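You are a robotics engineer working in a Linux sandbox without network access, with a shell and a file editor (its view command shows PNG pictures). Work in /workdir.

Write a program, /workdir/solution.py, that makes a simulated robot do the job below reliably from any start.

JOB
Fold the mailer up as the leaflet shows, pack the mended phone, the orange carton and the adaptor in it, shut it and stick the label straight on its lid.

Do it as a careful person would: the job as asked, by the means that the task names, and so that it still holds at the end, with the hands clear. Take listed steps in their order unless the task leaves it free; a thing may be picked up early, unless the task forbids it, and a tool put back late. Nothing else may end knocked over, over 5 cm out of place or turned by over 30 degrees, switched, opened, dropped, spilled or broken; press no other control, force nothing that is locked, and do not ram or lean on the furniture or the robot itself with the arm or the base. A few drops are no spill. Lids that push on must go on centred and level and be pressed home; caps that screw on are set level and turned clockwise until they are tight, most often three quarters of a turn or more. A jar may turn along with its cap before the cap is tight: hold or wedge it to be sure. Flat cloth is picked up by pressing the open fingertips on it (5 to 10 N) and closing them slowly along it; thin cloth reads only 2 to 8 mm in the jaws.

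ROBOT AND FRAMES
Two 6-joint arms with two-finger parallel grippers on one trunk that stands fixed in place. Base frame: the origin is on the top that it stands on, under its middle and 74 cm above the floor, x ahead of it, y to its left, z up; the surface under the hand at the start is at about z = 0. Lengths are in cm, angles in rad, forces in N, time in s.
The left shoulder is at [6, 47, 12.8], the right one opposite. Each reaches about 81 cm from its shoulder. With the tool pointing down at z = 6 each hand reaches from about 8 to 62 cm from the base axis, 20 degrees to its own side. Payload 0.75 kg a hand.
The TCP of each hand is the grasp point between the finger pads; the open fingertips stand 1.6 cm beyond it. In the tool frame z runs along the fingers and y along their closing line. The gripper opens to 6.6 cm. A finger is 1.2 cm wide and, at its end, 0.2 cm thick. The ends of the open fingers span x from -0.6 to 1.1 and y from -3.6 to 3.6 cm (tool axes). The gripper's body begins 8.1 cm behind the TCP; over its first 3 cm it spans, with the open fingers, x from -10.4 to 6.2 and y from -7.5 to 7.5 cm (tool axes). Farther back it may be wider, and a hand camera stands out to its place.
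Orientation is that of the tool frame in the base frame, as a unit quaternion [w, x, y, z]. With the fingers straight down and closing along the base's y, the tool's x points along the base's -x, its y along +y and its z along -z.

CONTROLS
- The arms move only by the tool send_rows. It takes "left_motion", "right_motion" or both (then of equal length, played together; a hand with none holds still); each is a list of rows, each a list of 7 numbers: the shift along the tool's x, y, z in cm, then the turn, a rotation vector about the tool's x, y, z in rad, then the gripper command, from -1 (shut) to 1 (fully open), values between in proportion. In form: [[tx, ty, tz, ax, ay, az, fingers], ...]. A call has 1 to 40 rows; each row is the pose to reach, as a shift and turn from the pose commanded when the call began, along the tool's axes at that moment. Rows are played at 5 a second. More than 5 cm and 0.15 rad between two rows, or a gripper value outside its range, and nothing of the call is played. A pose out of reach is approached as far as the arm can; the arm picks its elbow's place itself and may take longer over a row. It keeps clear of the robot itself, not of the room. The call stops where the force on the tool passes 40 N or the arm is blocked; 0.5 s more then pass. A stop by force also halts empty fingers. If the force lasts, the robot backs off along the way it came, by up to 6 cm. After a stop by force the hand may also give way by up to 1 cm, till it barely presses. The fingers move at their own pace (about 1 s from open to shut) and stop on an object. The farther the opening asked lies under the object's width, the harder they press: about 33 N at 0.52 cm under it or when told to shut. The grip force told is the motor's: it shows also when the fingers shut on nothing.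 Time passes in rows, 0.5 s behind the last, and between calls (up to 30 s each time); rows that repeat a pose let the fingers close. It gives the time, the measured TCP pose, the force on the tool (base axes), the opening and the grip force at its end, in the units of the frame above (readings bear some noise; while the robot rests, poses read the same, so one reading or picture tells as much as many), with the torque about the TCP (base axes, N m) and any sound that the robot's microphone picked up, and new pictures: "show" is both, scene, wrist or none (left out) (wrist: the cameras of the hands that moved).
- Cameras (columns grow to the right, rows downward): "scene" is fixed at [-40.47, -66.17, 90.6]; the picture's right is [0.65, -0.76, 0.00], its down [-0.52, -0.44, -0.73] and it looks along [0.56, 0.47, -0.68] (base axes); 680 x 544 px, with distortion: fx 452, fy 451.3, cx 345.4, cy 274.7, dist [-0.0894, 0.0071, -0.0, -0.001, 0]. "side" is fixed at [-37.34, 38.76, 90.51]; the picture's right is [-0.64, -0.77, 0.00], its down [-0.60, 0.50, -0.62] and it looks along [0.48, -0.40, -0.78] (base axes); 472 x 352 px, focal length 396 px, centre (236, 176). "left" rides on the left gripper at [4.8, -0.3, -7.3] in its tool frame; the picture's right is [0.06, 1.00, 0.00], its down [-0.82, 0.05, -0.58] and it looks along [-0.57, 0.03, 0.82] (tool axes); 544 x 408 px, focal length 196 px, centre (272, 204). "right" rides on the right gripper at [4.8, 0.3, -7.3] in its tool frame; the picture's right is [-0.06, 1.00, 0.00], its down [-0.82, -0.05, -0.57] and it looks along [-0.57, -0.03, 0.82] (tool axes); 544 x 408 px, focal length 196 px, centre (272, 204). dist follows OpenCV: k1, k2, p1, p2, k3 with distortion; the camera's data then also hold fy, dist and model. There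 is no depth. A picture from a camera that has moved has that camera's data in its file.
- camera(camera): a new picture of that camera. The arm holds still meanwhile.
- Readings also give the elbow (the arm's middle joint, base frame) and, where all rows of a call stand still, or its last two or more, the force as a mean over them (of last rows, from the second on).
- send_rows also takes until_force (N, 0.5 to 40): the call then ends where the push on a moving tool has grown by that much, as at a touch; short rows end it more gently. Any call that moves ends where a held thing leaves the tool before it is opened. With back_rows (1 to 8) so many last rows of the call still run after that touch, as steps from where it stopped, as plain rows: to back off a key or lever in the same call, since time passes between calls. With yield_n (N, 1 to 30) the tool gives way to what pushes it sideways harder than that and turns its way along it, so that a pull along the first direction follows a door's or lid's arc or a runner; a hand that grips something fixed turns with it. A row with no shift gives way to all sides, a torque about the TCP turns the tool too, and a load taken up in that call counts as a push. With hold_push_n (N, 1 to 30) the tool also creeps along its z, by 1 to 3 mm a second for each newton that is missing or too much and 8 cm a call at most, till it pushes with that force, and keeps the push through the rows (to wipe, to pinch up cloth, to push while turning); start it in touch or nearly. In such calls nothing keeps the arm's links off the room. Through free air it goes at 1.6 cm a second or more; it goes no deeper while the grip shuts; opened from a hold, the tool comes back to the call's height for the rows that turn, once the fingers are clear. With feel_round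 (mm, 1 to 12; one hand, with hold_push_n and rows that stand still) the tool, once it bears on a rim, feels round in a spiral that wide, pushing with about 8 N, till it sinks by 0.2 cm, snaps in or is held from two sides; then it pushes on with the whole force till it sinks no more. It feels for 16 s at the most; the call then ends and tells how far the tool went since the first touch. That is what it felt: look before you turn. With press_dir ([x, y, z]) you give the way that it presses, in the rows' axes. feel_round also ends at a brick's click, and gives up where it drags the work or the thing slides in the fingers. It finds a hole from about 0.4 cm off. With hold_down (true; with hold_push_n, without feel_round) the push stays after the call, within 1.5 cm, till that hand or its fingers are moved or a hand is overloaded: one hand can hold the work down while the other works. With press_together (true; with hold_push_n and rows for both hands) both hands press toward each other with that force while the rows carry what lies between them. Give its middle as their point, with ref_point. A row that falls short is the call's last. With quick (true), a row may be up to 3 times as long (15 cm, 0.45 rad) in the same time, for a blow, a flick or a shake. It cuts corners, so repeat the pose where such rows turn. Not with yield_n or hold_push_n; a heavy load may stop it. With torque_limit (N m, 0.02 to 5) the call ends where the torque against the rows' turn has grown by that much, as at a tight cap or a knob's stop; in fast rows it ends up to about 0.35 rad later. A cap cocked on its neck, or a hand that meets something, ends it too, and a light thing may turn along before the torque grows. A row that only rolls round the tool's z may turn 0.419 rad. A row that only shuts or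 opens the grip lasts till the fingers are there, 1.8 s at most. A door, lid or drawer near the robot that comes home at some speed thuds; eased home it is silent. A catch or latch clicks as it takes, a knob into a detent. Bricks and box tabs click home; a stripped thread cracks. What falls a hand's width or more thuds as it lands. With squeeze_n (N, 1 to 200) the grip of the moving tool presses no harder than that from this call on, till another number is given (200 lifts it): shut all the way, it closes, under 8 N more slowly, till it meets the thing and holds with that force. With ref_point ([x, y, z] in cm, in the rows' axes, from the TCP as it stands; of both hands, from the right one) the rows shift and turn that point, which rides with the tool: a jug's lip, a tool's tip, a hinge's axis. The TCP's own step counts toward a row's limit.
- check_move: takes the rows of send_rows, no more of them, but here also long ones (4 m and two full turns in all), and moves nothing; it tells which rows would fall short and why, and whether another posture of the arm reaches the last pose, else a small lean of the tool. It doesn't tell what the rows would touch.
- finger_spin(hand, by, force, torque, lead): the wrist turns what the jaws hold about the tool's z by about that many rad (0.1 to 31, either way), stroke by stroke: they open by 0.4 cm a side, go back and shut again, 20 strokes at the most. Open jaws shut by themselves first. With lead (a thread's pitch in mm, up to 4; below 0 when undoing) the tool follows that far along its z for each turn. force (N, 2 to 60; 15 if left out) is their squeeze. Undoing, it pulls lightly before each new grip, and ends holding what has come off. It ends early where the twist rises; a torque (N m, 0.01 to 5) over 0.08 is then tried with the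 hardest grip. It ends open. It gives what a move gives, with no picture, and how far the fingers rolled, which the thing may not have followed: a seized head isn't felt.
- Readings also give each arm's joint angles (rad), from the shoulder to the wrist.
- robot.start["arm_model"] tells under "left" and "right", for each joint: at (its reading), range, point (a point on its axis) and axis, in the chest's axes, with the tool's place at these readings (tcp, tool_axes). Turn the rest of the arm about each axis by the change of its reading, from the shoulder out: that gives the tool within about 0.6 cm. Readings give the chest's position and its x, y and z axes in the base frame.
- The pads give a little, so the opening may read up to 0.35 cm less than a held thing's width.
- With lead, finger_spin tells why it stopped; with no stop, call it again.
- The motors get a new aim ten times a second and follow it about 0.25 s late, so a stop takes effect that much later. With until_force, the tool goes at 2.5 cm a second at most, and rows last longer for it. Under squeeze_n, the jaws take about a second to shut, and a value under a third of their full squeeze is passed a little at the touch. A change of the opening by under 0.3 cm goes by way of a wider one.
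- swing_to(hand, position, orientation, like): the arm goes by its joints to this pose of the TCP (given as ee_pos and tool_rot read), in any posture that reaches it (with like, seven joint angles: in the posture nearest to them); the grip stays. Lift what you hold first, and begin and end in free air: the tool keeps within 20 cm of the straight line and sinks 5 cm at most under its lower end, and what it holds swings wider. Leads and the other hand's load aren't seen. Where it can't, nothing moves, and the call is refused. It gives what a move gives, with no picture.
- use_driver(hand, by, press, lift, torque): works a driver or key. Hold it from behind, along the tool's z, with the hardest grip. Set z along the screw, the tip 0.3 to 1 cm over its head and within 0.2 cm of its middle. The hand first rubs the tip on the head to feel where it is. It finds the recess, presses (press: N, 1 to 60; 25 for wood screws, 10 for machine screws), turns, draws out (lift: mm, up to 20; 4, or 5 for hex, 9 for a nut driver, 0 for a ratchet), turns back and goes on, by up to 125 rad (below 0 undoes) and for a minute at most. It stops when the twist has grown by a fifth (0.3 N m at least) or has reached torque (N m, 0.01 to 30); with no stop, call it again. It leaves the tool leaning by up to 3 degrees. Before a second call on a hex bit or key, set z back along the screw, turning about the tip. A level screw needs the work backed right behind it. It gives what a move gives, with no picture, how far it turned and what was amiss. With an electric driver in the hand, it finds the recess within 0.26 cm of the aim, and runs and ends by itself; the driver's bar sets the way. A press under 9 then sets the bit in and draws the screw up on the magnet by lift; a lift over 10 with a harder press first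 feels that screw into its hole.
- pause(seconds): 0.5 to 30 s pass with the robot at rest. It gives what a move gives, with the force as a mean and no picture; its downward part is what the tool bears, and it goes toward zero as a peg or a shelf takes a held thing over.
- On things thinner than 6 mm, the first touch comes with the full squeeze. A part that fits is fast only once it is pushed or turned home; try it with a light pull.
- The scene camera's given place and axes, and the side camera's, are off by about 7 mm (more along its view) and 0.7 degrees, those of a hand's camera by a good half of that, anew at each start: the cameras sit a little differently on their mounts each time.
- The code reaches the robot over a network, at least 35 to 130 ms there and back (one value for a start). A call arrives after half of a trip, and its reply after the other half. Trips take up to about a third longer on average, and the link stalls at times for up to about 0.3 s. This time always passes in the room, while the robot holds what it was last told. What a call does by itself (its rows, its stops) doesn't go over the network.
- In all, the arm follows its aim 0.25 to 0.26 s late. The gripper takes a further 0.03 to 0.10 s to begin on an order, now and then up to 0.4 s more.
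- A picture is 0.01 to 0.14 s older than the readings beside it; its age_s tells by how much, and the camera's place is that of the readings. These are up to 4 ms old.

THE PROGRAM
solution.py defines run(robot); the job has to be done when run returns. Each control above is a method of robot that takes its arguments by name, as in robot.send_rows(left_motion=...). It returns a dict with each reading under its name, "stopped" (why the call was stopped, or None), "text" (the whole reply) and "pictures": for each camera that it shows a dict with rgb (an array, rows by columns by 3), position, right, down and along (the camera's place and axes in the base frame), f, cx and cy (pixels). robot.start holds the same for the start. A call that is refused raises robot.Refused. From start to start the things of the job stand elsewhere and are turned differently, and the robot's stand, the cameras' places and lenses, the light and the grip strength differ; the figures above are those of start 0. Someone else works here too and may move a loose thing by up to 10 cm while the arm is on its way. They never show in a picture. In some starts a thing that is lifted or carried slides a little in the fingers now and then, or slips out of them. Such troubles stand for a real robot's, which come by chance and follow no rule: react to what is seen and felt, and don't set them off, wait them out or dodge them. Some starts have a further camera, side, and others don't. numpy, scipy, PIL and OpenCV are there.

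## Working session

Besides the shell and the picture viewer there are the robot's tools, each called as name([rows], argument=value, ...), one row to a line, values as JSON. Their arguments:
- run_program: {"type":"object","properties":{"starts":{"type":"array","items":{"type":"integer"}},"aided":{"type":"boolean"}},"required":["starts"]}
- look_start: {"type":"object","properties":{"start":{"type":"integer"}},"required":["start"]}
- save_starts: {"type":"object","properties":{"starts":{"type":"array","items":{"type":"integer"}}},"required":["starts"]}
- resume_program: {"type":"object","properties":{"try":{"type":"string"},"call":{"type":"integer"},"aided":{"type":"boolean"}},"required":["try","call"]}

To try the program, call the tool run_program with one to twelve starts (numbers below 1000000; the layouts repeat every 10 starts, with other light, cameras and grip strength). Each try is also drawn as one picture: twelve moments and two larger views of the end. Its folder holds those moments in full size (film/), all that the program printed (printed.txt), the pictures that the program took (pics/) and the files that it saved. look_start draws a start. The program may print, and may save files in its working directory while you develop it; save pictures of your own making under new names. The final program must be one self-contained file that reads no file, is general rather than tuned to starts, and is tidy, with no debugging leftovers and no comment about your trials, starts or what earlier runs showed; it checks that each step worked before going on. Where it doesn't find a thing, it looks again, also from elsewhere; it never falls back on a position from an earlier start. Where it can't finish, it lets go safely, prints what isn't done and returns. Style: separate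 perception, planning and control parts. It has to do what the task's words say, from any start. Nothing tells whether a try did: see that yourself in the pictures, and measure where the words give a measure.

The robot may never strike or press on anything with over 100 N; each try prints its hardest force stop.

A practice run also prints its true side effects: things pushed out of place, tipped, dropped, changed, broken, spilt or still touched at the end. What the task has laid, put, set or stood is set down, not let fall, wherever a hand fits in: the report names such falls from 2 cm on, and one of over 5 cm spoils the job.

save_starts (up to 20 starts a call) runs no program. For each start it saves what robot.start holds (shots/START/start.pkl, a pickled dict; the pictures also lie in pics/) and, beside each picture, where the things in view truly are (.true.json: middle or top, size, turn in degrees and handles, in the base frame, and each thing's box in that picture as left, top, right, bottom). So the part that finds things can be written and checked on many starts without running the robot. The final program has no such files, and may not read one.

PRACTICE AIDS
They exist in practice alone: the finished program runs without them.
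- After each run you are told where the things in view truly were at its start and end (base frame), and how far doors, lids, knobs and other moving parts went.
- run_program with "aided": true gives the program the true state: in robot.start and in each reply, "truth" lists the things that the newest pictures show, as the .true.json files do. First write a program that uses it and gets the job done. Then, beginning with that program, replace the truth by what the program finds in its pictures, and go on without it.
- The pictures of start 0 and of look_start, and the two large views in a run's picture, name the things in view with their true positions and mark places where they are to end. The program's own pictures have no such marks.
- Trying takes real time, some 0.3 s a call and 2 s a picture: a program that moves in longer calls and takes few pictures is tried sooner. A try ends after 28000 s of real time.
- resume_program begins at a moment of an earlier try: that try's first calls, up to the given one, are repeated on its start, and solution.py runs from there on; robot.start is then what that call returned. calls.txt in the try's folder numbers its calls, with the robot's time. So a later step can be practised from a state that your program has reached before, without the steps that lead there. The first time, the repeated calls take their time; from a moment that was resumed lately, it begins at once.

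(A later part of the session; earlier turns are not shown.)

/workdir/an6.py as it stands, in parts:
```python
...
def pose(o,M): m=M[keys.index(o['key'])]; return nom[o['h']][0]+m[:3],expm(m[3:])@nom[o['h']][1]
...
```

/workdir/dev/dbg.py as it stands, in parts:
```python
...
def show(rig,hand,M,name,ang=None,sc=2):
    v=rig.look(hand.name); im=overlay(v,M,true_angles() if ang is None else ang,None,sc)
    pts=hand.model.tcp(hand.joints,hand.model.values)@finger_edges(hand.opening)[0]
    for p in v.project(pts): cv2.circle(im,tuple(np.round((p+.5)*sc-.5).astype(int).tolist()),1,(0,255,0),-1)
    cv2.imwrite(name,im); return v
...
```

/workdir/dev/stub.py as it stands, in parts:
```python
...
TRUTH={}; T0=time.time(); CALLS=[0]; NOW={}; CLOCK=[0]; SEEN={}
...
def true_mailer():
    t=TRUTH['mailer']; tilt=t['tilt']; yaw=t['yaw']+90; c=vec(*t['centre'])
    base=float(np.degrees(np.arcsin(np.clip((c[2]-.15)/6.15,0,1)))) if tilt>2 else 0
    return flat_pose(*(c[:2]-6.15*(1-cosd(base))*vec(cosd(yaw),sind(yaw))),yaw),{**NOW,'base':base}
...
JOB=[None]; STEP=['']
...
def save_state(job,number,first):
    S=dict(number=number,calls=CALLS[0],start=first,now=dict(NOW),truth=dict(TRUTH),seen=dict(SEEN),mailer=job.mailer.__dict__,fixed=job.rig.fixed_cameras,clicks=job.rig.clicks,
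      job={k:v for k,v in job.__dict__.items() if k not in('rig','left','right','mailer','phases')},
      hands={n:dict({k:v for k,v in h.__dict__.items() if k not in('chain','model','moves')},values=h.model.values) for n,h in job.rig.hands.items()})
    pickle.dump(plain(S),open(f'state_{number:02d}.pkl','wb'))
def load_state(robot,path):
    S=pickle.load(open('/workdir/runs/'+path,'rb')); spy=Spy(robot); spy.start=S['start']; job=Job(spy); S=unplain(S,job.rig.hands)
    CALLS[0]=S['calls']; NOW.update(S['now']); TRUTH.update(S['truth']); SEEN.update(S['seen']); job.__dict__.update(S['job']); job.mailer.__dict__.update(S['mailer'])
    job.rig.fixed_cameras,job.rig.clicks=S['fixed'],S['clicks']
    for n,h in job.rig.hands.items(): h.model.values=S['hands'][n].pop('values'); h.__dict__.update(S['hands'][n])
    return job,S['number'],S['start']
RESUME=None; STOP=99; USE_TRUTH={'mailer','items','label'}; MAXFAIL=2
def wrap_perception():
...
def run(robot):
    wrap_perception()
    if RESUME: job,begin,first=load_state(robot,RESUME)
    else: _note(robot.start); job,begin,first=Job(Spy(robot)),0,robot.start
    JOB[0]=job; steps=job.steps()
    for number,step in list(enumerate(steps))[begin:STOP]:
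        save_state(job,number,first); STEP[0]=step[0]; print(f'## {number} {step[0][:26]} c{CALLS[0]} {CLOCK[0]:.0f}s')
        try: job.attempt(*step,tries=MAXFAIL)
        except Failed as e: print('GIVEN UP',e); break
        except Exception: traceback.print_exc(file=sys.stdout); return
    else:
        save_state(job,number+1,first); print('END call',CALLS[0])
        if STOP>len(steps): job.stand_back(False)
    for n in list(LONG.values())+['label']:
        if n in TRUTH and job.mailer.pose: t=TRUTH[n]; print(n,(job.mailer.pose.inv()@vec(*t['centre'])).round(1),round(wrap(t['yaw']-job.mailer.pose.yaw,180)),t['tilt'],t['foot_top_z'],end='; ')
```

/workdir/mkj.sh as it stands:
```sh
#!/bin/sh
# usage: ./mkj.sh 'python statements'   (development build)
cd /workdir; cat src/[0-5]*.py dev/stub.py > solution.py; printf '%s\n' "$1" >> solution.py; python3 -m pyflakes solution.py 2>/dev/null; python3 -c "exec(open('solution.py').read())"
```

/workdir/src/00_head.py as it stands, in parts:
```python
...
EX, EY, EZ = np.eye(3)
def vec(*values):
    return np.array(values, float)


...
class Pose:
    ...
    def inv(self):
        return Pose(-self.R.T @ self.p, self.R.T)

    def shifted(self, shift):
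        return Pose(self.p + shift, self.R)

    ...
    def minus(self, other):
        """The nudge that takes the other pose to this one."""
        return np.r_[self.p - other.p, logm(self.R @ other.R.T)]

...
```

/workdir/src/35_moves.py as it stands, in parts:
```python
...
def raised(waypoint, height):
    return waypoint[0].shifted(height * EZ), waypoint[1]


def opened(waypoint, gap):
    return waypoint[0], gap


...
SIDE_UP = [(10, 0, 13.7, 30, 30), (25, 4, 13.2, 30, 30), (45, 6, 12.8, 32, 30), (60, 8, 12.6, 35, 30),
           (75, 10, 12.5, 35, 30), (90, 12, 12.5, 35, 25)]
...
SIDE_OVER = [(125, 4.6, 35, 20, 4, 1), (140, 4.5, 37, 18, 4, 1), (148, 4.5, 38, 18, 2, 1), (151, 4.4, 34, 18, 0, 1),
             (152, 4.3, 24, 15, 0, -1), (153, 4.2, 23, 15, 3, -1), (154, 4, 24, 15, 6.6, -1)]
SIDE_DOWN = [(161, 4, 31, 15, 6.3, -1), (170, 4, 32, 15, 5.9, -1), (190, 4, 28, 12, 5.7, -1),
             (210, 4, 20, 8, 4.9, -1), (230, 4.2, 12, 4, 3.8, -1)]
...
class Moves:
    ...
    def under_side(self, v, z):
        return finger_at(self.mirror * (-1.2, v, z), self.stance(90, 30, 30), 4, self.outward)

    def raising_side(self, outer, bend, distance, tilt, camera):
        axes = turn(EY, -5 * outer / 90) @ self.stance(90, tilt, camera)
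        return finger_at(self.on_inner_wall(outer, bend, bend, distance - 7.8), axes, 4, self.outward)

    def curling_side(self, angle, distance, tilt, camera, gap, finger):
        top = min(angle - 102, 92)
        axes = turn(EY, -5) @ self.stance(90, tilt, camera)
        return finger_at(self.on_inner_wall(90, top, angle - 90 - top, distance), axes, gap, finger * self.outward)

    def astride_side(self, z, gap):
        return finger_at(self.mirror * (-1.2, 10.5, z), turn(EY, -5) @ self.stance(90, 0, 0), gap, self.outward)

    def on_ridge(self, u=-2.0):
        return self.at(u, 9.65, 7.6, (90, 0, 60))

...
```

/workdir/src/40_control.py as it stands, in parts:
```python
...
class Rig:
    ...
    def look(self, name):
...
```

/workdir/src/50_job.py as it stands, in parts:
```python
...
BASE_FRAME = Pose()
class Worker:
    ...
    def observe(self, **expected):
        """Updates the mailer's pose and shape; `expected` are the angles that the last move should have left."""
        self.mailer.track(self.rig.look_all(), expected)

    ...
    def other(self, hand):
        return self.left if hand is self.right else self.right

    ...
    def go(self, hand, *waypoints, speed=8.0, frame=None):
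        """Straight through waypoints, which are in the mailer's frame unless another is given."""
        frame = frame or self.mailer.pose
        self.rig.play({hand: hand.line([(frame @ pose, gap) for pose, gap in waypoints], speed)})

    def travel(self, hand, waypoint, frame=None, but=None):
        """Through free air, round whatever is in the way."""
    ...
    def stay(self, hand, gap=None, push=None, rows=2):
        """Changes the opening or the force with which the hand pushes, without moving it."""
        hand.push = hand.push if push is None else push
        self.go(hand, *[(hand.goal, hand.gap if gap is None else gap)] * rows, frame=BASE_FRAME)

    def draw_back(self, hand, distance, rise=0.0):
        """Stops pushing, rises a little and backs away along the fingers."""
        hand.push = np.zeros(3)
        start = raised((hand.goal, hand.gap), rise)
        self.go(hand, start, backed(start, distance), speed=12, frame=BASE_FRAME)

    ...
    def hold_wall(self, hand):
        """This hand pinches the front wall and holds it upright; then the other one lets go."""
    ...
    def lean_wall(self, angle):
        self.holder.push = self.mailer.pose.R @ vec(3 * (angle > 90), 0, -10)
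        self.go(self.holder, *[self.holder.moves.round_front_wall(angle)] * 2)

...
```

```bash
cd /workdir; ls runs/076_start5 | head -80 | tr '\n' ' '; ls runs/076_start5/pics | tail -60 | tr '\n' ' '; sed -n 196,240p runs/076_start5/calls.txt | cut -c1-200; grep -n "def roll" -A60 dev/steps.py | head -120
```

```text
calls.txt film film.png obs_0034_label.pkl obs_0038_itemadaptor.pkl obs_0038_itemcarton.pkl obs_0038_itemphone.pkl obs_0040_itemadaptor.pkl obs_0054_track.pkl obs_0062_track.pkl obs_0071_track.pkl obs_0085_track.pkl obs_0098_track.pkl obs_0104_track.pkl obs_0112_track.pkl obs_0121_track.pkl obs_0127_track.pkl obs_0135_track.pkl obs_0144_track.pkl obs_0153_track.pkl obs_0161_track.pkl obs_0177_track.pkl obs_0186_track.pkl obs_0196_track.pkl obs_0207_track.pkl obs_0212_track.pkl obs_0219_track.pkl obs_0229_track.pkl obs_0238_track.pkl obs_0246_search.pkl obs_0257_track.pkl obs_0262_track.pkl obs_0269_track.pkl obs_0277_track.pkl obs_0286_track.pkl obs_0293_search.pkl pics printed.txt solution.py state_00.pkl state_01.pkl state_02.pkl state_03.pkl state_04.pkl state_05.pkl state_06.pkl state_07.pkl state_08.pkl state_09.pkl 264_left.json 264_left.png 265_right.json 265_right.png 270_scene.json 270_scene.png 271_side.json 271_side.png 272_left.json 272_left.png 273_right.json 273_right.png 281_scene.json 281_scene.png 282_side.json 282_side.png 283_left.json 283_left.png 284_right.json 284_right.png 286_scene.json 286_scene.png 287_side.json 287_side.png 288_left.json 288_left.png 289_right.json 289_right.png 293_scene.json 293_scene.png 294_side.json 294_side.png 295_left.json 295_left.png 296_right.json 296_right.png 301_scene.json 301_scene.png 302_side.json 302_side.png 303_left.json 303_left.png 304_right.json 304_right.png 310_scene.json 310_scene.png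 311_side.json 311_side.png 312_left.json 312_left.png 313_right.json 313_right.png 317_scene.json 317_scene.png 318_side.json 318_side.png 319_left.json 319_left.png 320_right.json 320_right.png 196 277.4 s camera
197 278.4 s send_rows
198 280.5 s send_rows
199 281.3 s send_rows
200 282.5 s send_rows
201 284.0 s send_rows
202 285.2 s send_rows
203 286.2 s send_rows
204 286.2 s camera
205 286.3 s camera
206 286.4 s camera
207 286.4 s camera
208 287.7 s send_rows
209 287.7 s camera
210 287.8 s camera
211 287.9 s camera
212 287.9 s camera
213 292.2 s send_rows
214 295.8 s send_rows
215 297.0 s send_rows
216 297.0 s camera
217 297.1 s camera
218 297.2 s camera
219 297.2 s camera
220 300.4 s send_rows
221 301.6 s send_rows
222 302.9 s send_rows
223 303.9 s send_rows
224 305.2 s send_rows
225 307.0 s send_rows
226 307.1 s camera
227 307.1 s camera
228 307.2 s camera
229 307.3 s camera
230 310.8 s send_rows
231 311.6 s send_rows
232 312.8 s send_rows
233 313.9 s send_rows
234 315.3 s send_rows
235 315.4 s camera
236 315.4 s camera
237 315.5 s camera
238 315.6 s camera
239 316.8 s send_rows
240 318.1 s send_rows
78:def roll_point(hand,a,s,u=0):
79-    side='L' if hand.side>0 else 'R'
80-    n='outer' if s<7.1 else 'inner'
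81-    return panel_poses({'outer'+side:a[0],'top'+side:a[1],'inner'+side:a[2]})[n+side]@vec(u,hand.side*(10.3+s),-.05)
82-def other(h): return C.L if h is C.R else C.R
83-def PW(h,th,v=4,hh=5.3,tilt=25):
84-    """pinch on the front wall"""
85-    return hinge(vec(-6.15,0,.15),EY,th-90)@Pose((-6.15,h.side*v,.15+hh),sc(h,90,tilt,90))
86-def s_under(h):
87-    o=other(h); out=h.side*EY; u=-3.5; A=sc(h,90,45,180); th=NOW['front'][0]
88-    travel(h,*fat(vec(u,h.side*26.5,4),A,4,out))
89-    travel(o,PW(o,th,hh=9),3); go(o,PW(o,th)); go(o,(PW(o,th),0)); go(o,PW(o,th).shifted(vec(.5,0,3.2))); tell(o,'lifted')
90-    go(h,fat(vec(u,h.side*26,.3),A,4,out),fat(vec(u,h.side*24,.3),A,4,out))
91-    go(o,PW(o,th)); go(o,(PW(o,th),3)); go(o,PW(o,th,hh=9)); upd(); tell(h,'under')
92-def s_earback(h,which,top=-85):
93-    side='L' if h.side>0 else 'R'; name=which+'ear'+side; su=1 if which=='back' else -1; wall=NOW[which][0]
94-    def T(a,r=4.2,hh=3):
95-        P=panel_poses({which:wall,name:a})[name]
96-        return Pose(P@vec(su*(6.15+hh),h.side*(10+r),.65),sc(h,np.interp(a,[-90,20],[100,50]),30,170))
97-    travel(h,T(20).shifted(EZ*.5),0)
98-    go(h,*[T(a) for a in np.linspace(20,top,7)]); tell(h,'earback',h.name)
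99-    go(h,*[T(a) for a in np.linspace(top,-15,4)]); go(h,here(h).shifted(-5*here(h).R[:,2])); tell(h,'rest',h.name)
100-def s_kick(h,which,top=-102):
101-    side='L' if h.side>0 else 'R'; name=which+'ear'+side; su=1 if which=='back' else -1; wall=NOW[which][0]
102-    tilt,hh=(40,3.8) if which=='back' else (20,4.2)
103-    G=panel_poses({which:90})[which].inv()@Pose((su*6.15,h.side*13.6,.15+hh),sc(h,90,tilt,90))
104-    def T(w,a,back=0): return panel_poses({which:w,name:a})[name]@G@Pose((0,0,-back))
105-    a0=NOW[name][0]
106-    travel(h,T(wall,a0,5),3); go(h,T(wall,a0)); go(h,(T(wall,a0),0),T(wall,a0),T(wall,a0)); tell(h,'pinched',h.name)
107-    go(h,T(92,a0),*[T(92,a) for a in np.linspace(a0,top,8)],speed=10); tell(h,'twisted',h.name)
108-    go(h,*[T(90,a) for a in np.linspace(top,-60,4)],(T(90,-60),3),T(88,-60,5),speed=10); tell(h,'rest',h.name)
109-EAR={'front':[[(-15,150,25,-60),(15,140,22,-60),(45,120,22,-30),(75,100,22,0),(105,100,22,0),(135,80,20,0),(170,60,22,0)]],
110-     'back':[[(-15,65,52,120),(20,72,52,125),(105,80,52,150)],[(35,165,40,10),(90,165,33,0),(170,168,33,0)]]}
111-def table(t,x): t=np.array(t,float); return [np.interp(x,t[:,0],c) for c in t.T[1:]]
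112-def s_ear(h,which,wall=86):
113-    side='L' if h.side>0 else 'R'; name=which+'ear'+side; su=1 if which=='back' else -1
114-    for tb in EAR[which]:
115-        def T(a): return behind({which:wall,name:a},[name],su*(6.15+3),h.side*14.3,sc(h,*table(tb,a)))
116-        a0=NOW[name][0]-18; top=tb[-1][0]
117-        travel(h,T(a0),0)
118-        go(h,*[T(a) for a in np.linspace(a0,top,14)],speed=10); C.rig.take(C.rig.robot.pause(seconds=1.5)); tell(h,f'ear {top}',h.name)
119-        go(h,*[T(a) for a in np.linspace(top,top*.55-20,7)],speed=12); go(h,here(h).shifted(-3*here(h).R[:,2])); tell(h,'rest',h.name)
120-
121-ROLL=[(10,0,13.7,45,4,1),(25,4,13.2,45,4,1),(45,6,12.8,45,4,1),(60,8,12.6,45,4,1),(75,10,12.5,45,4,1),(90,12,12.5,45,4,1),(91,20,12.5,45,4,1),(91,28,12.4,45,4,1),(91,34,12.3,38,2,1),(91,39,12.3,25,0,1),
122-      (91,44,12.3,10,0,-1),(90,48,12.3,0,2,-1),(90,52,12.3,0,6.4,-1),(90,62,12.3,0,5.2,-1),(90,72,12.3,0,3.6,-1),(90,82,12.3,0,2.4,-1),(90,90,12.3,0,1.3,-1)]
123:def roll_pose(h,o,a,s,t,g,f,u=-1.2): return fat(roll_point(h,(o,a,a),s,u),turn(EY,-5)@sc(h,90,t,0),g,f*h.side*EY)
124-def kick_pose(h,which,w,a,back=0):
125-    side='L' if h.side>0 else 'R'; name=which+'ear'+side; su=1 if which=='back' else -1
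126-    tilt,hh=(40,3.8) if which=='back' else (20,4.2)
127-    G=panel_poses({which:90})[which].inv()@Pose((su*6.15,h.side*13.6,.15+hh),sc(h,90,tilt,90))
128-    return panel_poses({which:w,name:a})[name]@G@Pose((0,0,-back))
129-def ear_pose(h,which,tb,a,wall=86):
130-    name=which+'ear'+('L' if h.side>0 else 'R')
131-    return behind({which:wall,name:a},[name],(1 if which=='back' else -1)*9.15,h.side*14.3,sc(h,*table(tb,a)))
132-
133-def s_kick(h,which,top=-102):
134-    name=which+'ear'+('L' if h.side>0 else 'R'); wall=NOW[which][0]; a0=NOW[name][0]
135-    def T(w,a,back=0): return kick_pose(h,which,w,a,back)
136-    travel(h,T(wall,a0,5),3); go(h,T(wall,a0)); go(h,(T(wall,a0),0),T(wall,a0),T(wall,a0))
137-    go(h,T(92,a0),*[T(92,a) for a in np.linspace(a0,top,8)],speed=10); tell(h,'twisted',h.name)
138-    go(h,*[T(90,a) for a in np.linspace(top,-60,4)],(T(90,-60),3),T(88,-60,4.5),speed=10)
139-    if which=='back': go(h,T(88,-30,6),T(88,0,8),speed=12)
140-    tell(h,'rest',h.name)
141-def slide(h,u,v,A,force=12):
142-    h.push=np.zeros(3); H=Pose((u,v,.3),A); z=.5*abs(A[2,0])+.23*abs(A[2,1])
143-    go(h,here(h).shifted(EZ*.4),H.shifted((z+.3)*EZ)); go(h,H.shifted((z-.15)*EZ),speed=3); h.push=-EZ*force; go(h,here(h),here(h)); rep(C.rig,h,'hold',C.B)
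144-ROLL=[(10,0,13.7,35,30,4,1),(25,4,13.2,35,30,4,1),(45,6,12.8,35,30,4,1),(60,8,12.6,35,30,4,1),(75,10,12.5,35,30,4,1),(90,12,12.5,35,25,4,1),(91,20,12.5,35,20,4,1),(91,28,12.4,33,15,4,1),(91,34,12.3,28,10,2,1),(91,39,12.3,20,0,0,1),
145-      (91,44,12.3,10,0,0,-1),(90,48,12.3,0,0,2,-1),(90,52,12.3,0,0,6.4,-1),(90,62,12.3,0,0,5.2,-1),(90,72,12.3,0,0,3.6,-1),(90,82,12.3,0,0,2.4,-1),(90,90,12.3,0,0,1.3,-1)]
146:def roll_pose(h,o,a,s,t,cam,g,f,u=-1.2): return fat(roll_point(h,(o,a,a),s,u),turn(EY,-5)@sc(h,90,t,cam),g,f*h.side*EY)
147-def under_pose(h,v,z,u=-1.2): return fat(vec(u,h.side*v,z),turn(EY,-5)@sc(h,90,35,30),4,h.side*EY)
148-ROLL=[(10,0,13.7,30,30,4,1),(25,4,13.2,30,30,4,1),(45,6,12.8,32,30,4,1),(60,8,12.6,35,30,4,1),(75,10,12.5,35,30,4,1),(90,12,12.5,35,25,4,1),(91,20,12.5,35,20,4,1),(91,28,12.4,33,15,4,1),(91,34,12.3,28,10,2,1),(91,39,12.3,20,0,0,1),
149-      (91,44,12.3,10,0,0,-1),(90,48,12.3,0,0,2,-1),(90,52,12.3,0,0,6.4,-1),(90,62,12.3,0,0,5.2,-1),(90,72,12.3,0,0,3.6,-1),(90,82,12.3,0,0,2.4,-1),(90,90,12.3,0,0,1.3,-1)]
150:def roll_pose(h,o,a,s,t,cam,g,f,u=-1.2): return fat(roll_point(h,(o,a,a),s,u),turn(EY,-5*min(o/90,1))@sc(h,90,t,cam),g,f*h.side*EY)
151-def under_pose(h,v,z,u=-1.2): return fat(vec(u,h.side*v,z),sc(h,90,30,30),4,h.side*EY)
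152-STRADDLE=[(6.2,7.5,6.6),(6.2,5.5,6.6),(6.4,4.3,5.2),(7.3,3.4,3.6),(8.5,2.8,2.2),(9.5,2.5,1.1)]
153-def straddle_pose(h,v,z,g,u=-1.2): return fat(vec(u,h.side*v,z),turn(EY,-5)@sc(h,90,0,0),g,-h.side*EY)
154-def brief(h,t,c='scene'):
155-    C.rig.look(c); Bi=C.B.inv(); e=(Bi@h.tip).minus(Bi@h.goal); a=true_angles(); s='L' if h.side>0 else 'R'; m=TRUTH['mailer']
156-    print(t,'err',e[:3].round(1),'F',(Bi.R@h.force).round(0),'w',h.opening,' '.join(f'{k}={a.get(k+x,0):.0f}' for k,x in(('outer',s),('top',s),('inner',s),('front',''),('back',''),('frontear',s),('backear',s))),m['centre'],m['yaw']+90,m['tilt'])
157-# (psi, lever, tilt, cam, gap, finger)
158-CURL=[(125,4.6,35,20,4,1),(140,4.5,37,18,4,1),(148,4.5,38,18,2,1),(151,4.4,34,18,0,1),(152,4.3,24,15,0,-1),(153,4.2,23,15,3,-1),(154,4,24,15,6.6,-1),(161,4,31,15,6.3,-1),(170,4,32,15,5.9,-1),(190,4,28,12,5.7,-1),
159-      (210,4,20,8,4.9,-1),(230,4.2,12,4,3.8,-1),(250,4.5,5,0,2.6,-1),(270,4.8,0,0,1.1,-1)]
160-def curl_pose(h,psi,lever,t,cam,g,f,u=-1.2):
161-    top=min(psi-102,92); p=roll_point(h,(90,top,psi-90-top),7.8+lever,u)
162-    return fat(p,turn(EY,-5)@sc(h,90,t,cam),g,f*h.side*EY)
163-def s_grip(h,v=6):
164-    th=NOW['front'][0]
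165-    travel(h,PW(h,th,v,9),3); go(h,PW(h,th,v)); go(h,(PW(h,th,v),0),PW(h,th,v),PW(h,th,v))
166-def s_ungrip(h):
167-    h.push=np.zeros(3); T=here(h); go(h,T,(T,3)); go(h,T@Pose((0,0,-4.5)))
168-def s_shift(h,target):
169-    T=here(h); d=target.minus(C.B); B=C.B
170-    assert C.rig.move(h,*[B.nudged(d*k/4)@T for k in range(1,5)],speed=6); C.B=target; brief(h,'shifted'); upd()
171-def s_under(h):
172-    o=other(h); T=here(o); o.push=np.zeros(3)
173-    travel(h,*under_pose(h,26.5,4)); go(o,T.shifted(vec(.5,0,3.2))); brief(o,'lifted')
174-    go(h,under_pose(h,26,.3),under_pose(h,24,.3)); go(o,T)
175-def s_roll(h,lean=95):
176-    o=other(h); A=turn(EY,-5)@sc(h,90,0,0)
177-    o.push=vec(3*(lean>90),0,-10); go(o,PW(o,lean,6),PW(o,lean,6)); upd(); brief(h,'a')
178-    go(h,*[roll_pose(h,*w) for w in ROLL[:6]])
179-    go(h,*[curl_pose(h,*w) for w in CURL[:7]],speed=6)
180-    o.push=vec(0,0,-10); go(o,PW(o,89,6),PW(o,89,6)); brief(h,'b')
181-    def P(z,g): return fat(vec(-1.2,h.side*10.5,z),A,g,h.side*EY)
182-    go(h,*[curl_pose(h,*w) for w in CURL[7:12]],P(2,3.5),P(1,3.5),speed=5); brief(h,'c')
183-    go(h,P(1,2.2),P(1,1),(P(1,1)[0],0),speed=4); brief(h,'sq')
184-    go(h,(here(h),3),here(h).shifted(8*EZ)); brief(h,'open')
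185-    go(h,(Pose((-1,h.side*9.85,9),A),0),Pose((-1,h.side*9.85,7.5),A)); h.push=-25*EZ; go(h,here(h),here(h),here(h)); brief(h,'press')
186-    lift(C.rig,h,4)
187-def s_roll(h,lean=95):
188-    o=other(h); A=turn(EY,-5)@sc(h,90,0,0)
189-    o.push=vec(3*(lean>90),0,-10); go(o,here(o),here(o)); upd(); go(o,PW(o,lean,6),PW(o,lean,6)); upd(); brief(h,'a')
190-    go(h,*[roll_pose(h,*w) for w in ROLL[:6]])
191-    go(h,*[curl_pose(h,*w) for w in CURL[:7]],speed=6); upd()
192-    o.push=vec(0,0,-10); go(o,PW(o,89,6),PW(o,89,6)); brief(h,'b')
193-    def P(z,g): return fat(vec(-1.2,h.side*10.5,z),A,g,h.side*EY)
194-    go(h,*[curl_pose(h,*w) for w in CURL[7:12]],P(2,3.5),P(1,3.5),speed=5); brief(h,'c')
195-    go(h,P(1,2.2),P(1,1),(P(1,1)[0],0),speed=4); brief(h,'sq')
196-    go(h,(here(h),3),here(h).shifted(8*EZ)); brief(h,'open'); upd()
197-    s_click(h)
```

```bash
cd /workdir; sed -n 197,260p dev/steps.py; cat > show.py <<'E'
import sys,pickle,cv2,numpy as np
# usage: show.py run cams scale calls...
run,cams,scale=sys.argv[1],sys.argv[2].split(','),float(sys.argv[3])
import glob
rows=[]
for c in sys.argv[4:]:
    f=sorted(glob.glob(f'/workdir/runs/{run}/obs_{int(c):04d}_*.pkl'))[0]; d=pickle.load(open(f,'rb'))
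    ims=[]
    for v in d['views']:
        if v[1]['name'] in cams:
            im=cv2.imdecode(v[1]['png'],1)[...,::-1]
            if v[1]['name']=='scene': im=im[120:390,230:590]
            if v[1]['name']=='side': im=im[30:240,80:360]
            im=cv2.resize(im,(int(544*scale),int(408*scale)),interpolation=cv2.INTER_CUBIC if im.shape[1]<544*scale else cv2.INTER_AREA).copy(); cv2.putText(im,f'{c} {v[1]["name"]}',(4,14),0,.5,(0,255,255),1); ims.append(im)
    rows.append(np.hstack(ims))
w=max(r.shape[1] for r in rows)
cv2.imwrite('/workdir/pics/a.png',np.vstack([np.pad(r,((0,0),(0,w-r.shape[1]),(0,0))) for r in rows]))
E
python3 show.py 076_start5 scene,side,left,right 0.7 219 229 238
```

```text
    s_click(h)
def s_click(h):
    A=sc(h,90,0,60); T=Pose((-2,h.side*9.65,7.6),A)
    go(h,(T.shifted(1.5*EZ),0),T.shifted(.4*EZ)); go(h,T,speed=2); brief(h,'touch')
    for f in (12,25):
        h.push=-f*EZ; go(h,here(h),here(h),here(h)); brief(h,'press')
    lift(C.rig,h,4)
WING=[(-15,45,45,150),(15,45,35,150),(45,45,25,150),(75,60,25,150),(105,120,15,120),(135,150,25,120),(160,165,35,120),(176,165,45,120)]
def lidtell(h,t,c='scene'):
    C.rig.look(c); Bi=C.B.inv(); e=(Bi@h.tip).minus(Bi@h.goal); a=true_angles(); m=TRUTH['mailer']
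    print(t,'err',e[:3].round(1),'F',(Bi.R@h.force).round(0),'w',h.opening,' '.join(f'{k}={a.get(k,0):.0f}{"" if C.rig.reply["clock"]-NOW[k][1]<1 else "?"}' for k in('back','lid','wingL','wingR','tuck','front')),m['centre'],m['yaw']+90,m['tilt'])
def wing_pose(h,a,lid=0,back=86):
    n='wing'+('L' if h.side>0 else 'R')
    return behind({'back':back,'lid':lid,n:a},[n],20.6,h.side*13.8,sc(h,*table(WING,a)))
def s_wing(h):
    n='wing'+('L' if h.side>0 else 'R'); lid=NOW['lid'][0]
    travel(h,wing_pose(h,-25,lid),0)
    for r in((-25,45),(60,105),(120,150),(160,176)):
        go(h,*[wing_pose(h,a,0) for a in np.linspace(*r,5)]); lidtell(h,f'w {r[1]}')
    go(h,wing_pose(h,176,-10)); lidtell(h,'-10'); go(h,wing_pose(h,176,-20)); lidtell(h,'-20')
    go(h,*[wing_pose(h,a,0) for a in np.linspace(176,65,7)],speed=12); go(h,here(h).shifted(-3*here(h).R[:,2])); lidtell(h,'rest')
WING=[(-15,45,45,170),(15,45,45,170),(45,60,28,150),(75,75,25,150),(105,115,25,125),(135,135,25,120),(155,150,35,120),(176,165,45,120)]
def wing_pose(h,a,lid=0,back=86):
    n='wing'+('L' if h.side>0 else 'R')
    return behind({'back':back,'lid':lid,n:a},[n],18.3,h.side*13.8,sc(h,*table(WING,a)))
def s_wing(h):
    n='wing'+('L' if h.side>0 else 'R'); lid=NOW['lid'][0]
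    travel(h,wing_pose(h,-25,lid),0)
    for r,l in(((-25,30),8),((40,60),8),((70,105),3),((120,150),-5),((160,176),-8)):
        go(h,*[wing_pose(h,a,l) for a in np.linspace(*r,5)]); lidtell(h,f'w {r[1]}')
    go(h,wing_pose(h,176,-18)); lidtell(h,'-18')
    go(h,*[wing_pose(h,a,0) for a in np.linspace(176,65,7)],speed=12); go(h,here(h).shifted(-3*here(h).R[:,2])); lidtell(h,'rest')
def tuck_pose(h,lid,a,t,cam,back=0,v=4.5,r=3):
    side=vec(0,h.side,0); A=tool_axes(-(EX*cosd(t)+side*sind(t)),cam*(side*cosd(t)-EX*sind(t)))
    return panel_poses({'back':85,'lid':lid,'tuck':a})['tuck']@Pose((25.2+r,h.side*v,.15),A)@Pose((0,0,-back))
def s_hold(h,lean=87,f=10):
    s_grip(h); h.push=vec(0,0,-f); go(h,PW(h,lean,6),PW(h,lean,6))
def s_tuck(h,top=112,bend=-45):
    def T(l,a,b=0): return tuck_pose(h,l,a,20,1,b,2,3.6)
    l0=NOW['lid'][0]; a0=NOW['tuck'][0]
    travel(h,T(l0,a0,5),4); go(h,T(l0,a0)); go(h,(T(l0,a0),0),T(l0,a0),T(l0,a0)); lidtell(h,'pinch')
    go(h,*[T(l0+(bend-l0)*k,a0+(top-a0)*k) for k in np.linspace(0,1,9)]); lidtell(h,'twisted')
    go(h,*[T(bend*(1-.5*k),top*(1-.45*k)) for k in np.linspace(0,1,5)],(T(bend*.5,top*.55),4),T(bend*.5,top*.55,5)); lidtell(h,'rest')
def travel(h,T,gap=None,frame=None,load=NO_LOAD,skip=None):
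    gap=h.gap if gap is None else gap; T=(frame or C.B)@T; q=h.posture(T); assert q is not None,'no posture'
    rm=room(h); rm.blocks.pop(skip,None)
    r=plan_route(h.model,h.wanted,q,max(gap,h.gap,h.opening),rm,load); assert r is not None,'no route '+gp(room(h),T,gap,0)+' / '+gp(room(h),h.goal,gap,0)
    assert C.rig.play({h:h.through(r,gap,22)})
# item bottom-centre path in the box: (u, z, lean back)
PUT={'mended phone':(-1.5,[(-1,9,20),(.5,5.5,17),(3.2,2,15),(3.35,.95,15)]),'orange carton':(4.3,[(-1.3,9,20),(-1.1,5.5,10),(-1.4,2.8,0),(-1.6,.9,-2)]),'adaptor':(-3.8,[(-1.3,9,20),(-1.1,5.5,10),(-1.4,2.8,0),(-1.7,.7,-1)])}
def put_pose(name,u,z,lean,sg=1,up=.5):
    return Pose((u,PUT[name][0],z),turn(EY,-lean))@Pose((0,0,up),tool_axes(-EZ,sg*EY))
PUT={'mended phone':(1.5,[(-1.3,9,22),(.3,5.5,19),(3.1,2.2,18),(3.4,1.15,18)]),'orange carton':(4,[(-1.5,9,22),(-1.1,5.5,10),(-1.4,2.8,0),(-1.6,.8,-1)]),'adaptor':(-3.8,[(-1.5,9,22),(-1.1,5.5,10),(-1.4,2.8,0),(-1.7,.5,-1)])}
def items(): 
    Bi=C.B.inv(); print('   ',*[f"{n[:7]} {(Bi@vec(*TRUTH[n]['centre'])).round(1)} {wrap(TRUTH[n]['yaw']-C.B.yaw,180):.0f} t{TRUTH[n]['tilt']}" for n in PUT],mstate())
def s_pack(h,name):
    t=TRUTH[name]; P=flat_pose(*t['centre'][:2],t['yaw']); w,l,th=t['size']; gap=min(w+1.6,6.5); best=None
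    rm=room(h); rm.blocks.pop(name)
    for sg in(1,-1):
        G=P@Pose((0,0,.5),tool_axes(-EZ,sg*EY)); q=h.posture(G)
        if q is None: continue
        g=rm.gaps(arm_balls(h.model,q,gap)); g.pop('table'); sc_=min(g.values(),default=0); sc_=min(sc_,2)+joint_margin(h.chain,q)
        if best is None or sc_>best[0]: best=sc_,G
    G=best[1]; travel(h,G.shifted(5*EZ),gap,Pose()); C.rig.look(h.name); C.rig.move(h,G,speed=6); C.rig.move(h,(G,0),G,G); print(name,'w',h.opening,h.tip.minus(G))
```

View /workdir/pics/a.png

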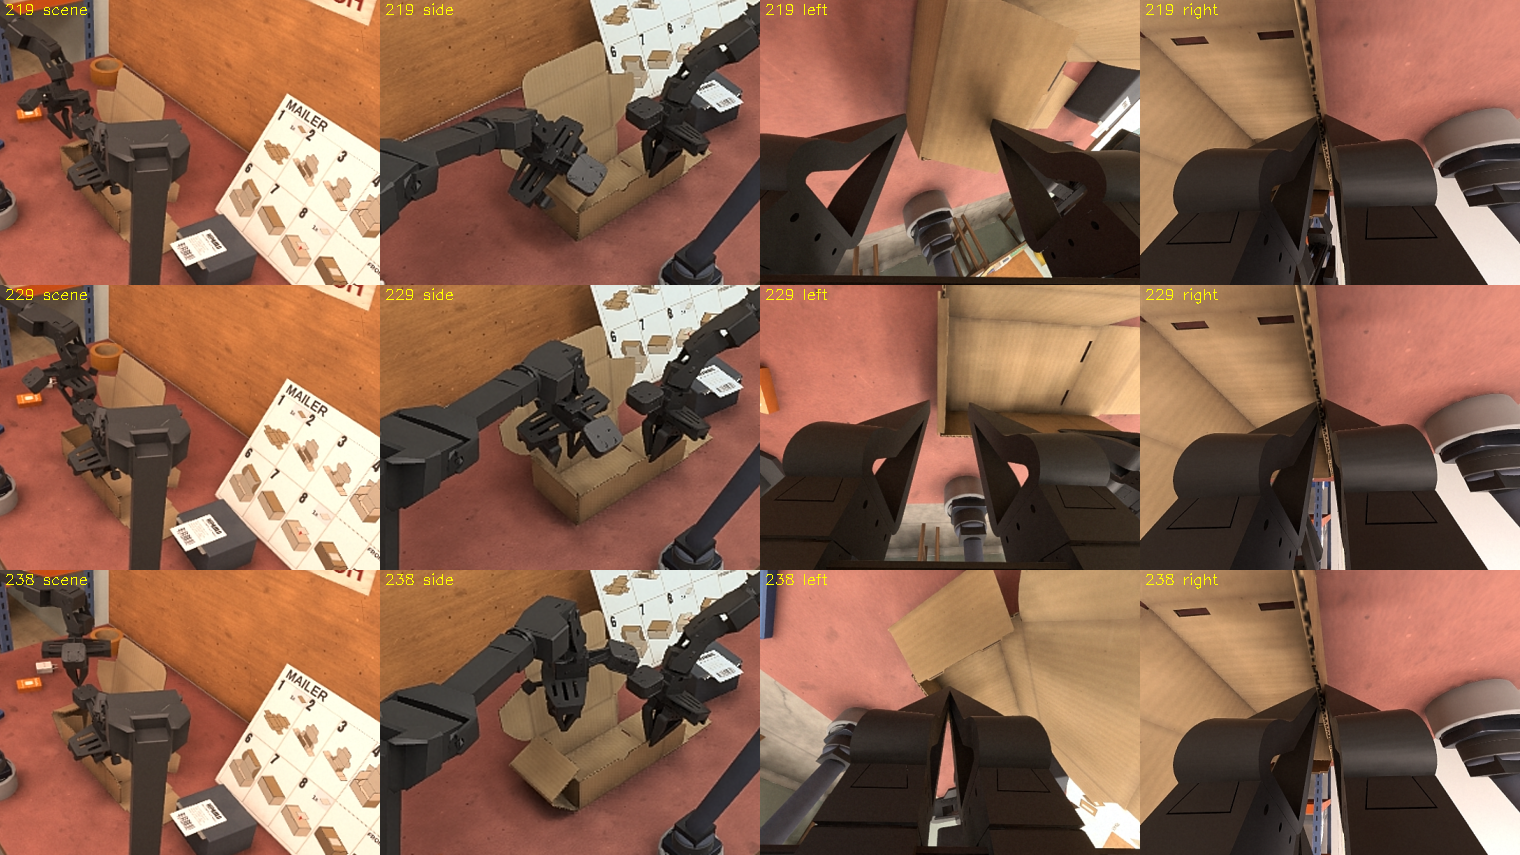

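```bash
cd /workdir; grep -n "left the tool" -B12 -A14 src_old/*.py | head -120; grep -h "left the tool" -r runs/0[0-7]*/printed.txt | cut -c1-260 | sort | uniq -c | sort -rn | head
```

```text
src_old/40_control.py-147-            last = aims
src_old/40_control.py-148-        while rows:
src_old/40_control.py-149-            motions = {}
src_old/40_control.py-150-            for hand in paths:
src_old/40_control.py-151-                to_tool, motion = hand.aim.inv(), []
src_old/40_control.py-152-                for row in rows[:40]:
src_old/40_control.py-153-                    hand.aim, hand.gap = row[hand]
src_old/40_control.py-154-                    step = to_tool @ hand.aim
src_old/40_control.py-155-                    grip = float(np.clip(2 * hand.gap / FULL_OPENING - 1, -1, 1))
src_old/40_control.py-156-                    motion.append([*step.p.tolist(), *logm(step.R).tolist(), grip])
src_old/40_control.py-157-                motions[hand.name + "_motion"] = motion
src_old/40_control.py-158-            stopped = self.take(self.robot.send_rows(**motions, **options))["stopped"]
src_old/40_control.py:159:            if stopped and "left the tool" in stopped and not carrying:
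src_old/40_control.py-160-                done = int(re.search(r"stopped in row (\d+)", self.reply["text"]).group(1))
src_old/40_control.py-161-                for hand in paths:
src_old/40_control.py-162-                    hand.aim = hand.read_tcp
src_old/40_control.py-163-                rows = [{hand: (hand.aim.nudged(row[0].minus(hand.aim) / 2), row[1])
src_old/40_control.py-164-                         for hand, row in rows[done - 1].items()}] + rows[done - 1:]
src_old/40_control.py-165-            elif stopped:
src_old/40_control.py-166-                for hand in paths:
src_old/40_control.py-167-                    hand.accept_place()
src_old/40_control.py-168-                return False
src_old/40_control.py-169-            elif "out of reach" in self.reply["text"]:
src_old/40_control.py-170-                raise Failed("an arm fell short of its path")
src_old/40_control.py-171-            else:
src_old/40_control.py-172-                rows = rows[40:]
src_old/40_control.py-173-        return True
      1    >> call 222 stopped in row 3 (left hand): the held thing left the tool; the commanded pose is now the 
      1    >> call 220 stopped in row 14 (left hand): the held thing left the tool; the commanded pose is now the
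      1    >> call 220 stopped in row 13 (left hand): the held thing left the tool; the commanded pose is now the
      1    >> call 201 stopped in row 2 (left hand): the held thing left the tool; the commanded pose is now the measured one
      1    >> call 198 stopped in row 2 (left hand): the held thing left the tool; the commanded pose is now the measured one
      1    >> call 195 stopped in row 2 (left hand): the held thing left the tool; the commanded pose is now the measured one
      1    >> call 193 stopped in row 2 (left hand): the held thing left the tool; the commanded pose is now the measured one
```

```bash
cd /workdir; cat >> dev/stub.py <<'E'

def brief(h,t,cams=('side',),keys=None):
    j=JOB[0]
    for c in cams:
        if c in j.rig.fixed_cameras or c in j.rig.hands: j.rig.look(c)
    P,A=true_mailer(); Bi=P.inv(); s=h.moves.suffix; e=(Bi@h.tip).minus(Bi@h.goal)
    print(f'  c{CALLS[0]}',t,'tip',(Bi@h.tip).p.round(1),'err',e[:3].round(1),'F',(Bi.R@h.force).round(0),'w',h.opening,
          ' '.join(f'{k[:6]}={A.get(k,0):.0f}' for k in keys or ('outer'+s,'top'+s,'inner'+s,'front','back')),P.p[:2].round(1),round(P.yaw,1),TRUTH['mailer']['tilt'],'clk',j.rig.clicks)
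FIRST=[None]
def mark(n): save_state(JOB[0],n,FIRST[0]); print('mark',n,'call',CALLS[0])
EXP=None
_run=run
def run(robot):
    if not EXP: return _run(robot)
    wrap_perception(); job,begin,FIRST[0]=load_state(robot,RESUME); JOB[0]=job
    try: EXP(job)
    except Exception: traceback.print_exc(file=sys.stdout)
E
sed -i 's/    JOB\[0\]=job; steps=job.steps()/    JOB[0]=job; steps=job.steps(); FIRST[0]=first/' dev/stub.py
cat > dev/x1.py <<'E'
def EXP(self):
        hand=self.left
        moves, holder, s = hand.moves, self.other(hand), hand.moves.suffix
        self.hold_wall(holder)
        self.travel(hand, moves.under_side(26.5, 4))
        self.stay(holder, push=np.zeros(3), rows=1)
        grip = holder.goal
        self.go(holder, (grip.shifted(self.mailer.pose.R @ vec(0.5, 0, 3.2)), 0), frame=BASE_FRAME)
        self.go(hand, moves.under_side(26, 0.3), moves.under_side(24, 0.3))
        self.go(holder, (grip, 0), frame=BASE_FRAME)
        self.stay(holder, push=-10 * EZ)
        self.observe()
        lean = 88 if self.clicked else 95
        self.lean_wall(lean)
        self.observe(front=min(lean, 92))
        self.go(hand, *[moves.raising_side(*row) for row in SIDE_UP])
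        self.go(hand, *[moves.curling_side(*row) for row in SIDE_OVER], speed=6)
        self.lean_wall(89)
        self.observe()
        mark(50)
        C=('side','left','right')
        for row in SIDE_DOWN:
            self.go(hand, moves.curling_side(*row), speed=5); brief(hand,row[0],C)
        for z,g in ((2,3.5),(1,3.5),(1,2.2),(1,1)):
            self.go(hand, moves.astride_side(z,g), speed=5); brief(hand,(z,g),C)
        self.go(hand, opened(moves.astride_side(1, 1), 0), speed=4); brief(hand,'shut',C)
        self.stay(hand, gap=3, rows=1); brief(hand,'open',C)
        self.go(hand, raised((hand.goal, 3), 9), frame=BASE_FRAME)
        self.observe(); brief(hand,'up'); mark(51)
        self.go(hand, raised(moves.on_ridge(), 1.5), raised(moves.on_ridge(), 0.4)); brief(hand,'over',C)
        self.go(hand, moves.on_ridge(), speed=2); brief(hand,'on',C)
        for force in (12, 25):
            self.stay(hand, push=-force * EZ, rows=3); brief(hand,force,C)
        self.draw_back(hand, 4, 2); brief(hand,'end',C)
E
./mkj.sh "RESUME='076_start2/state_09.pkl'
$(cat dev/x1.py)"
```

```text
(no output)
```

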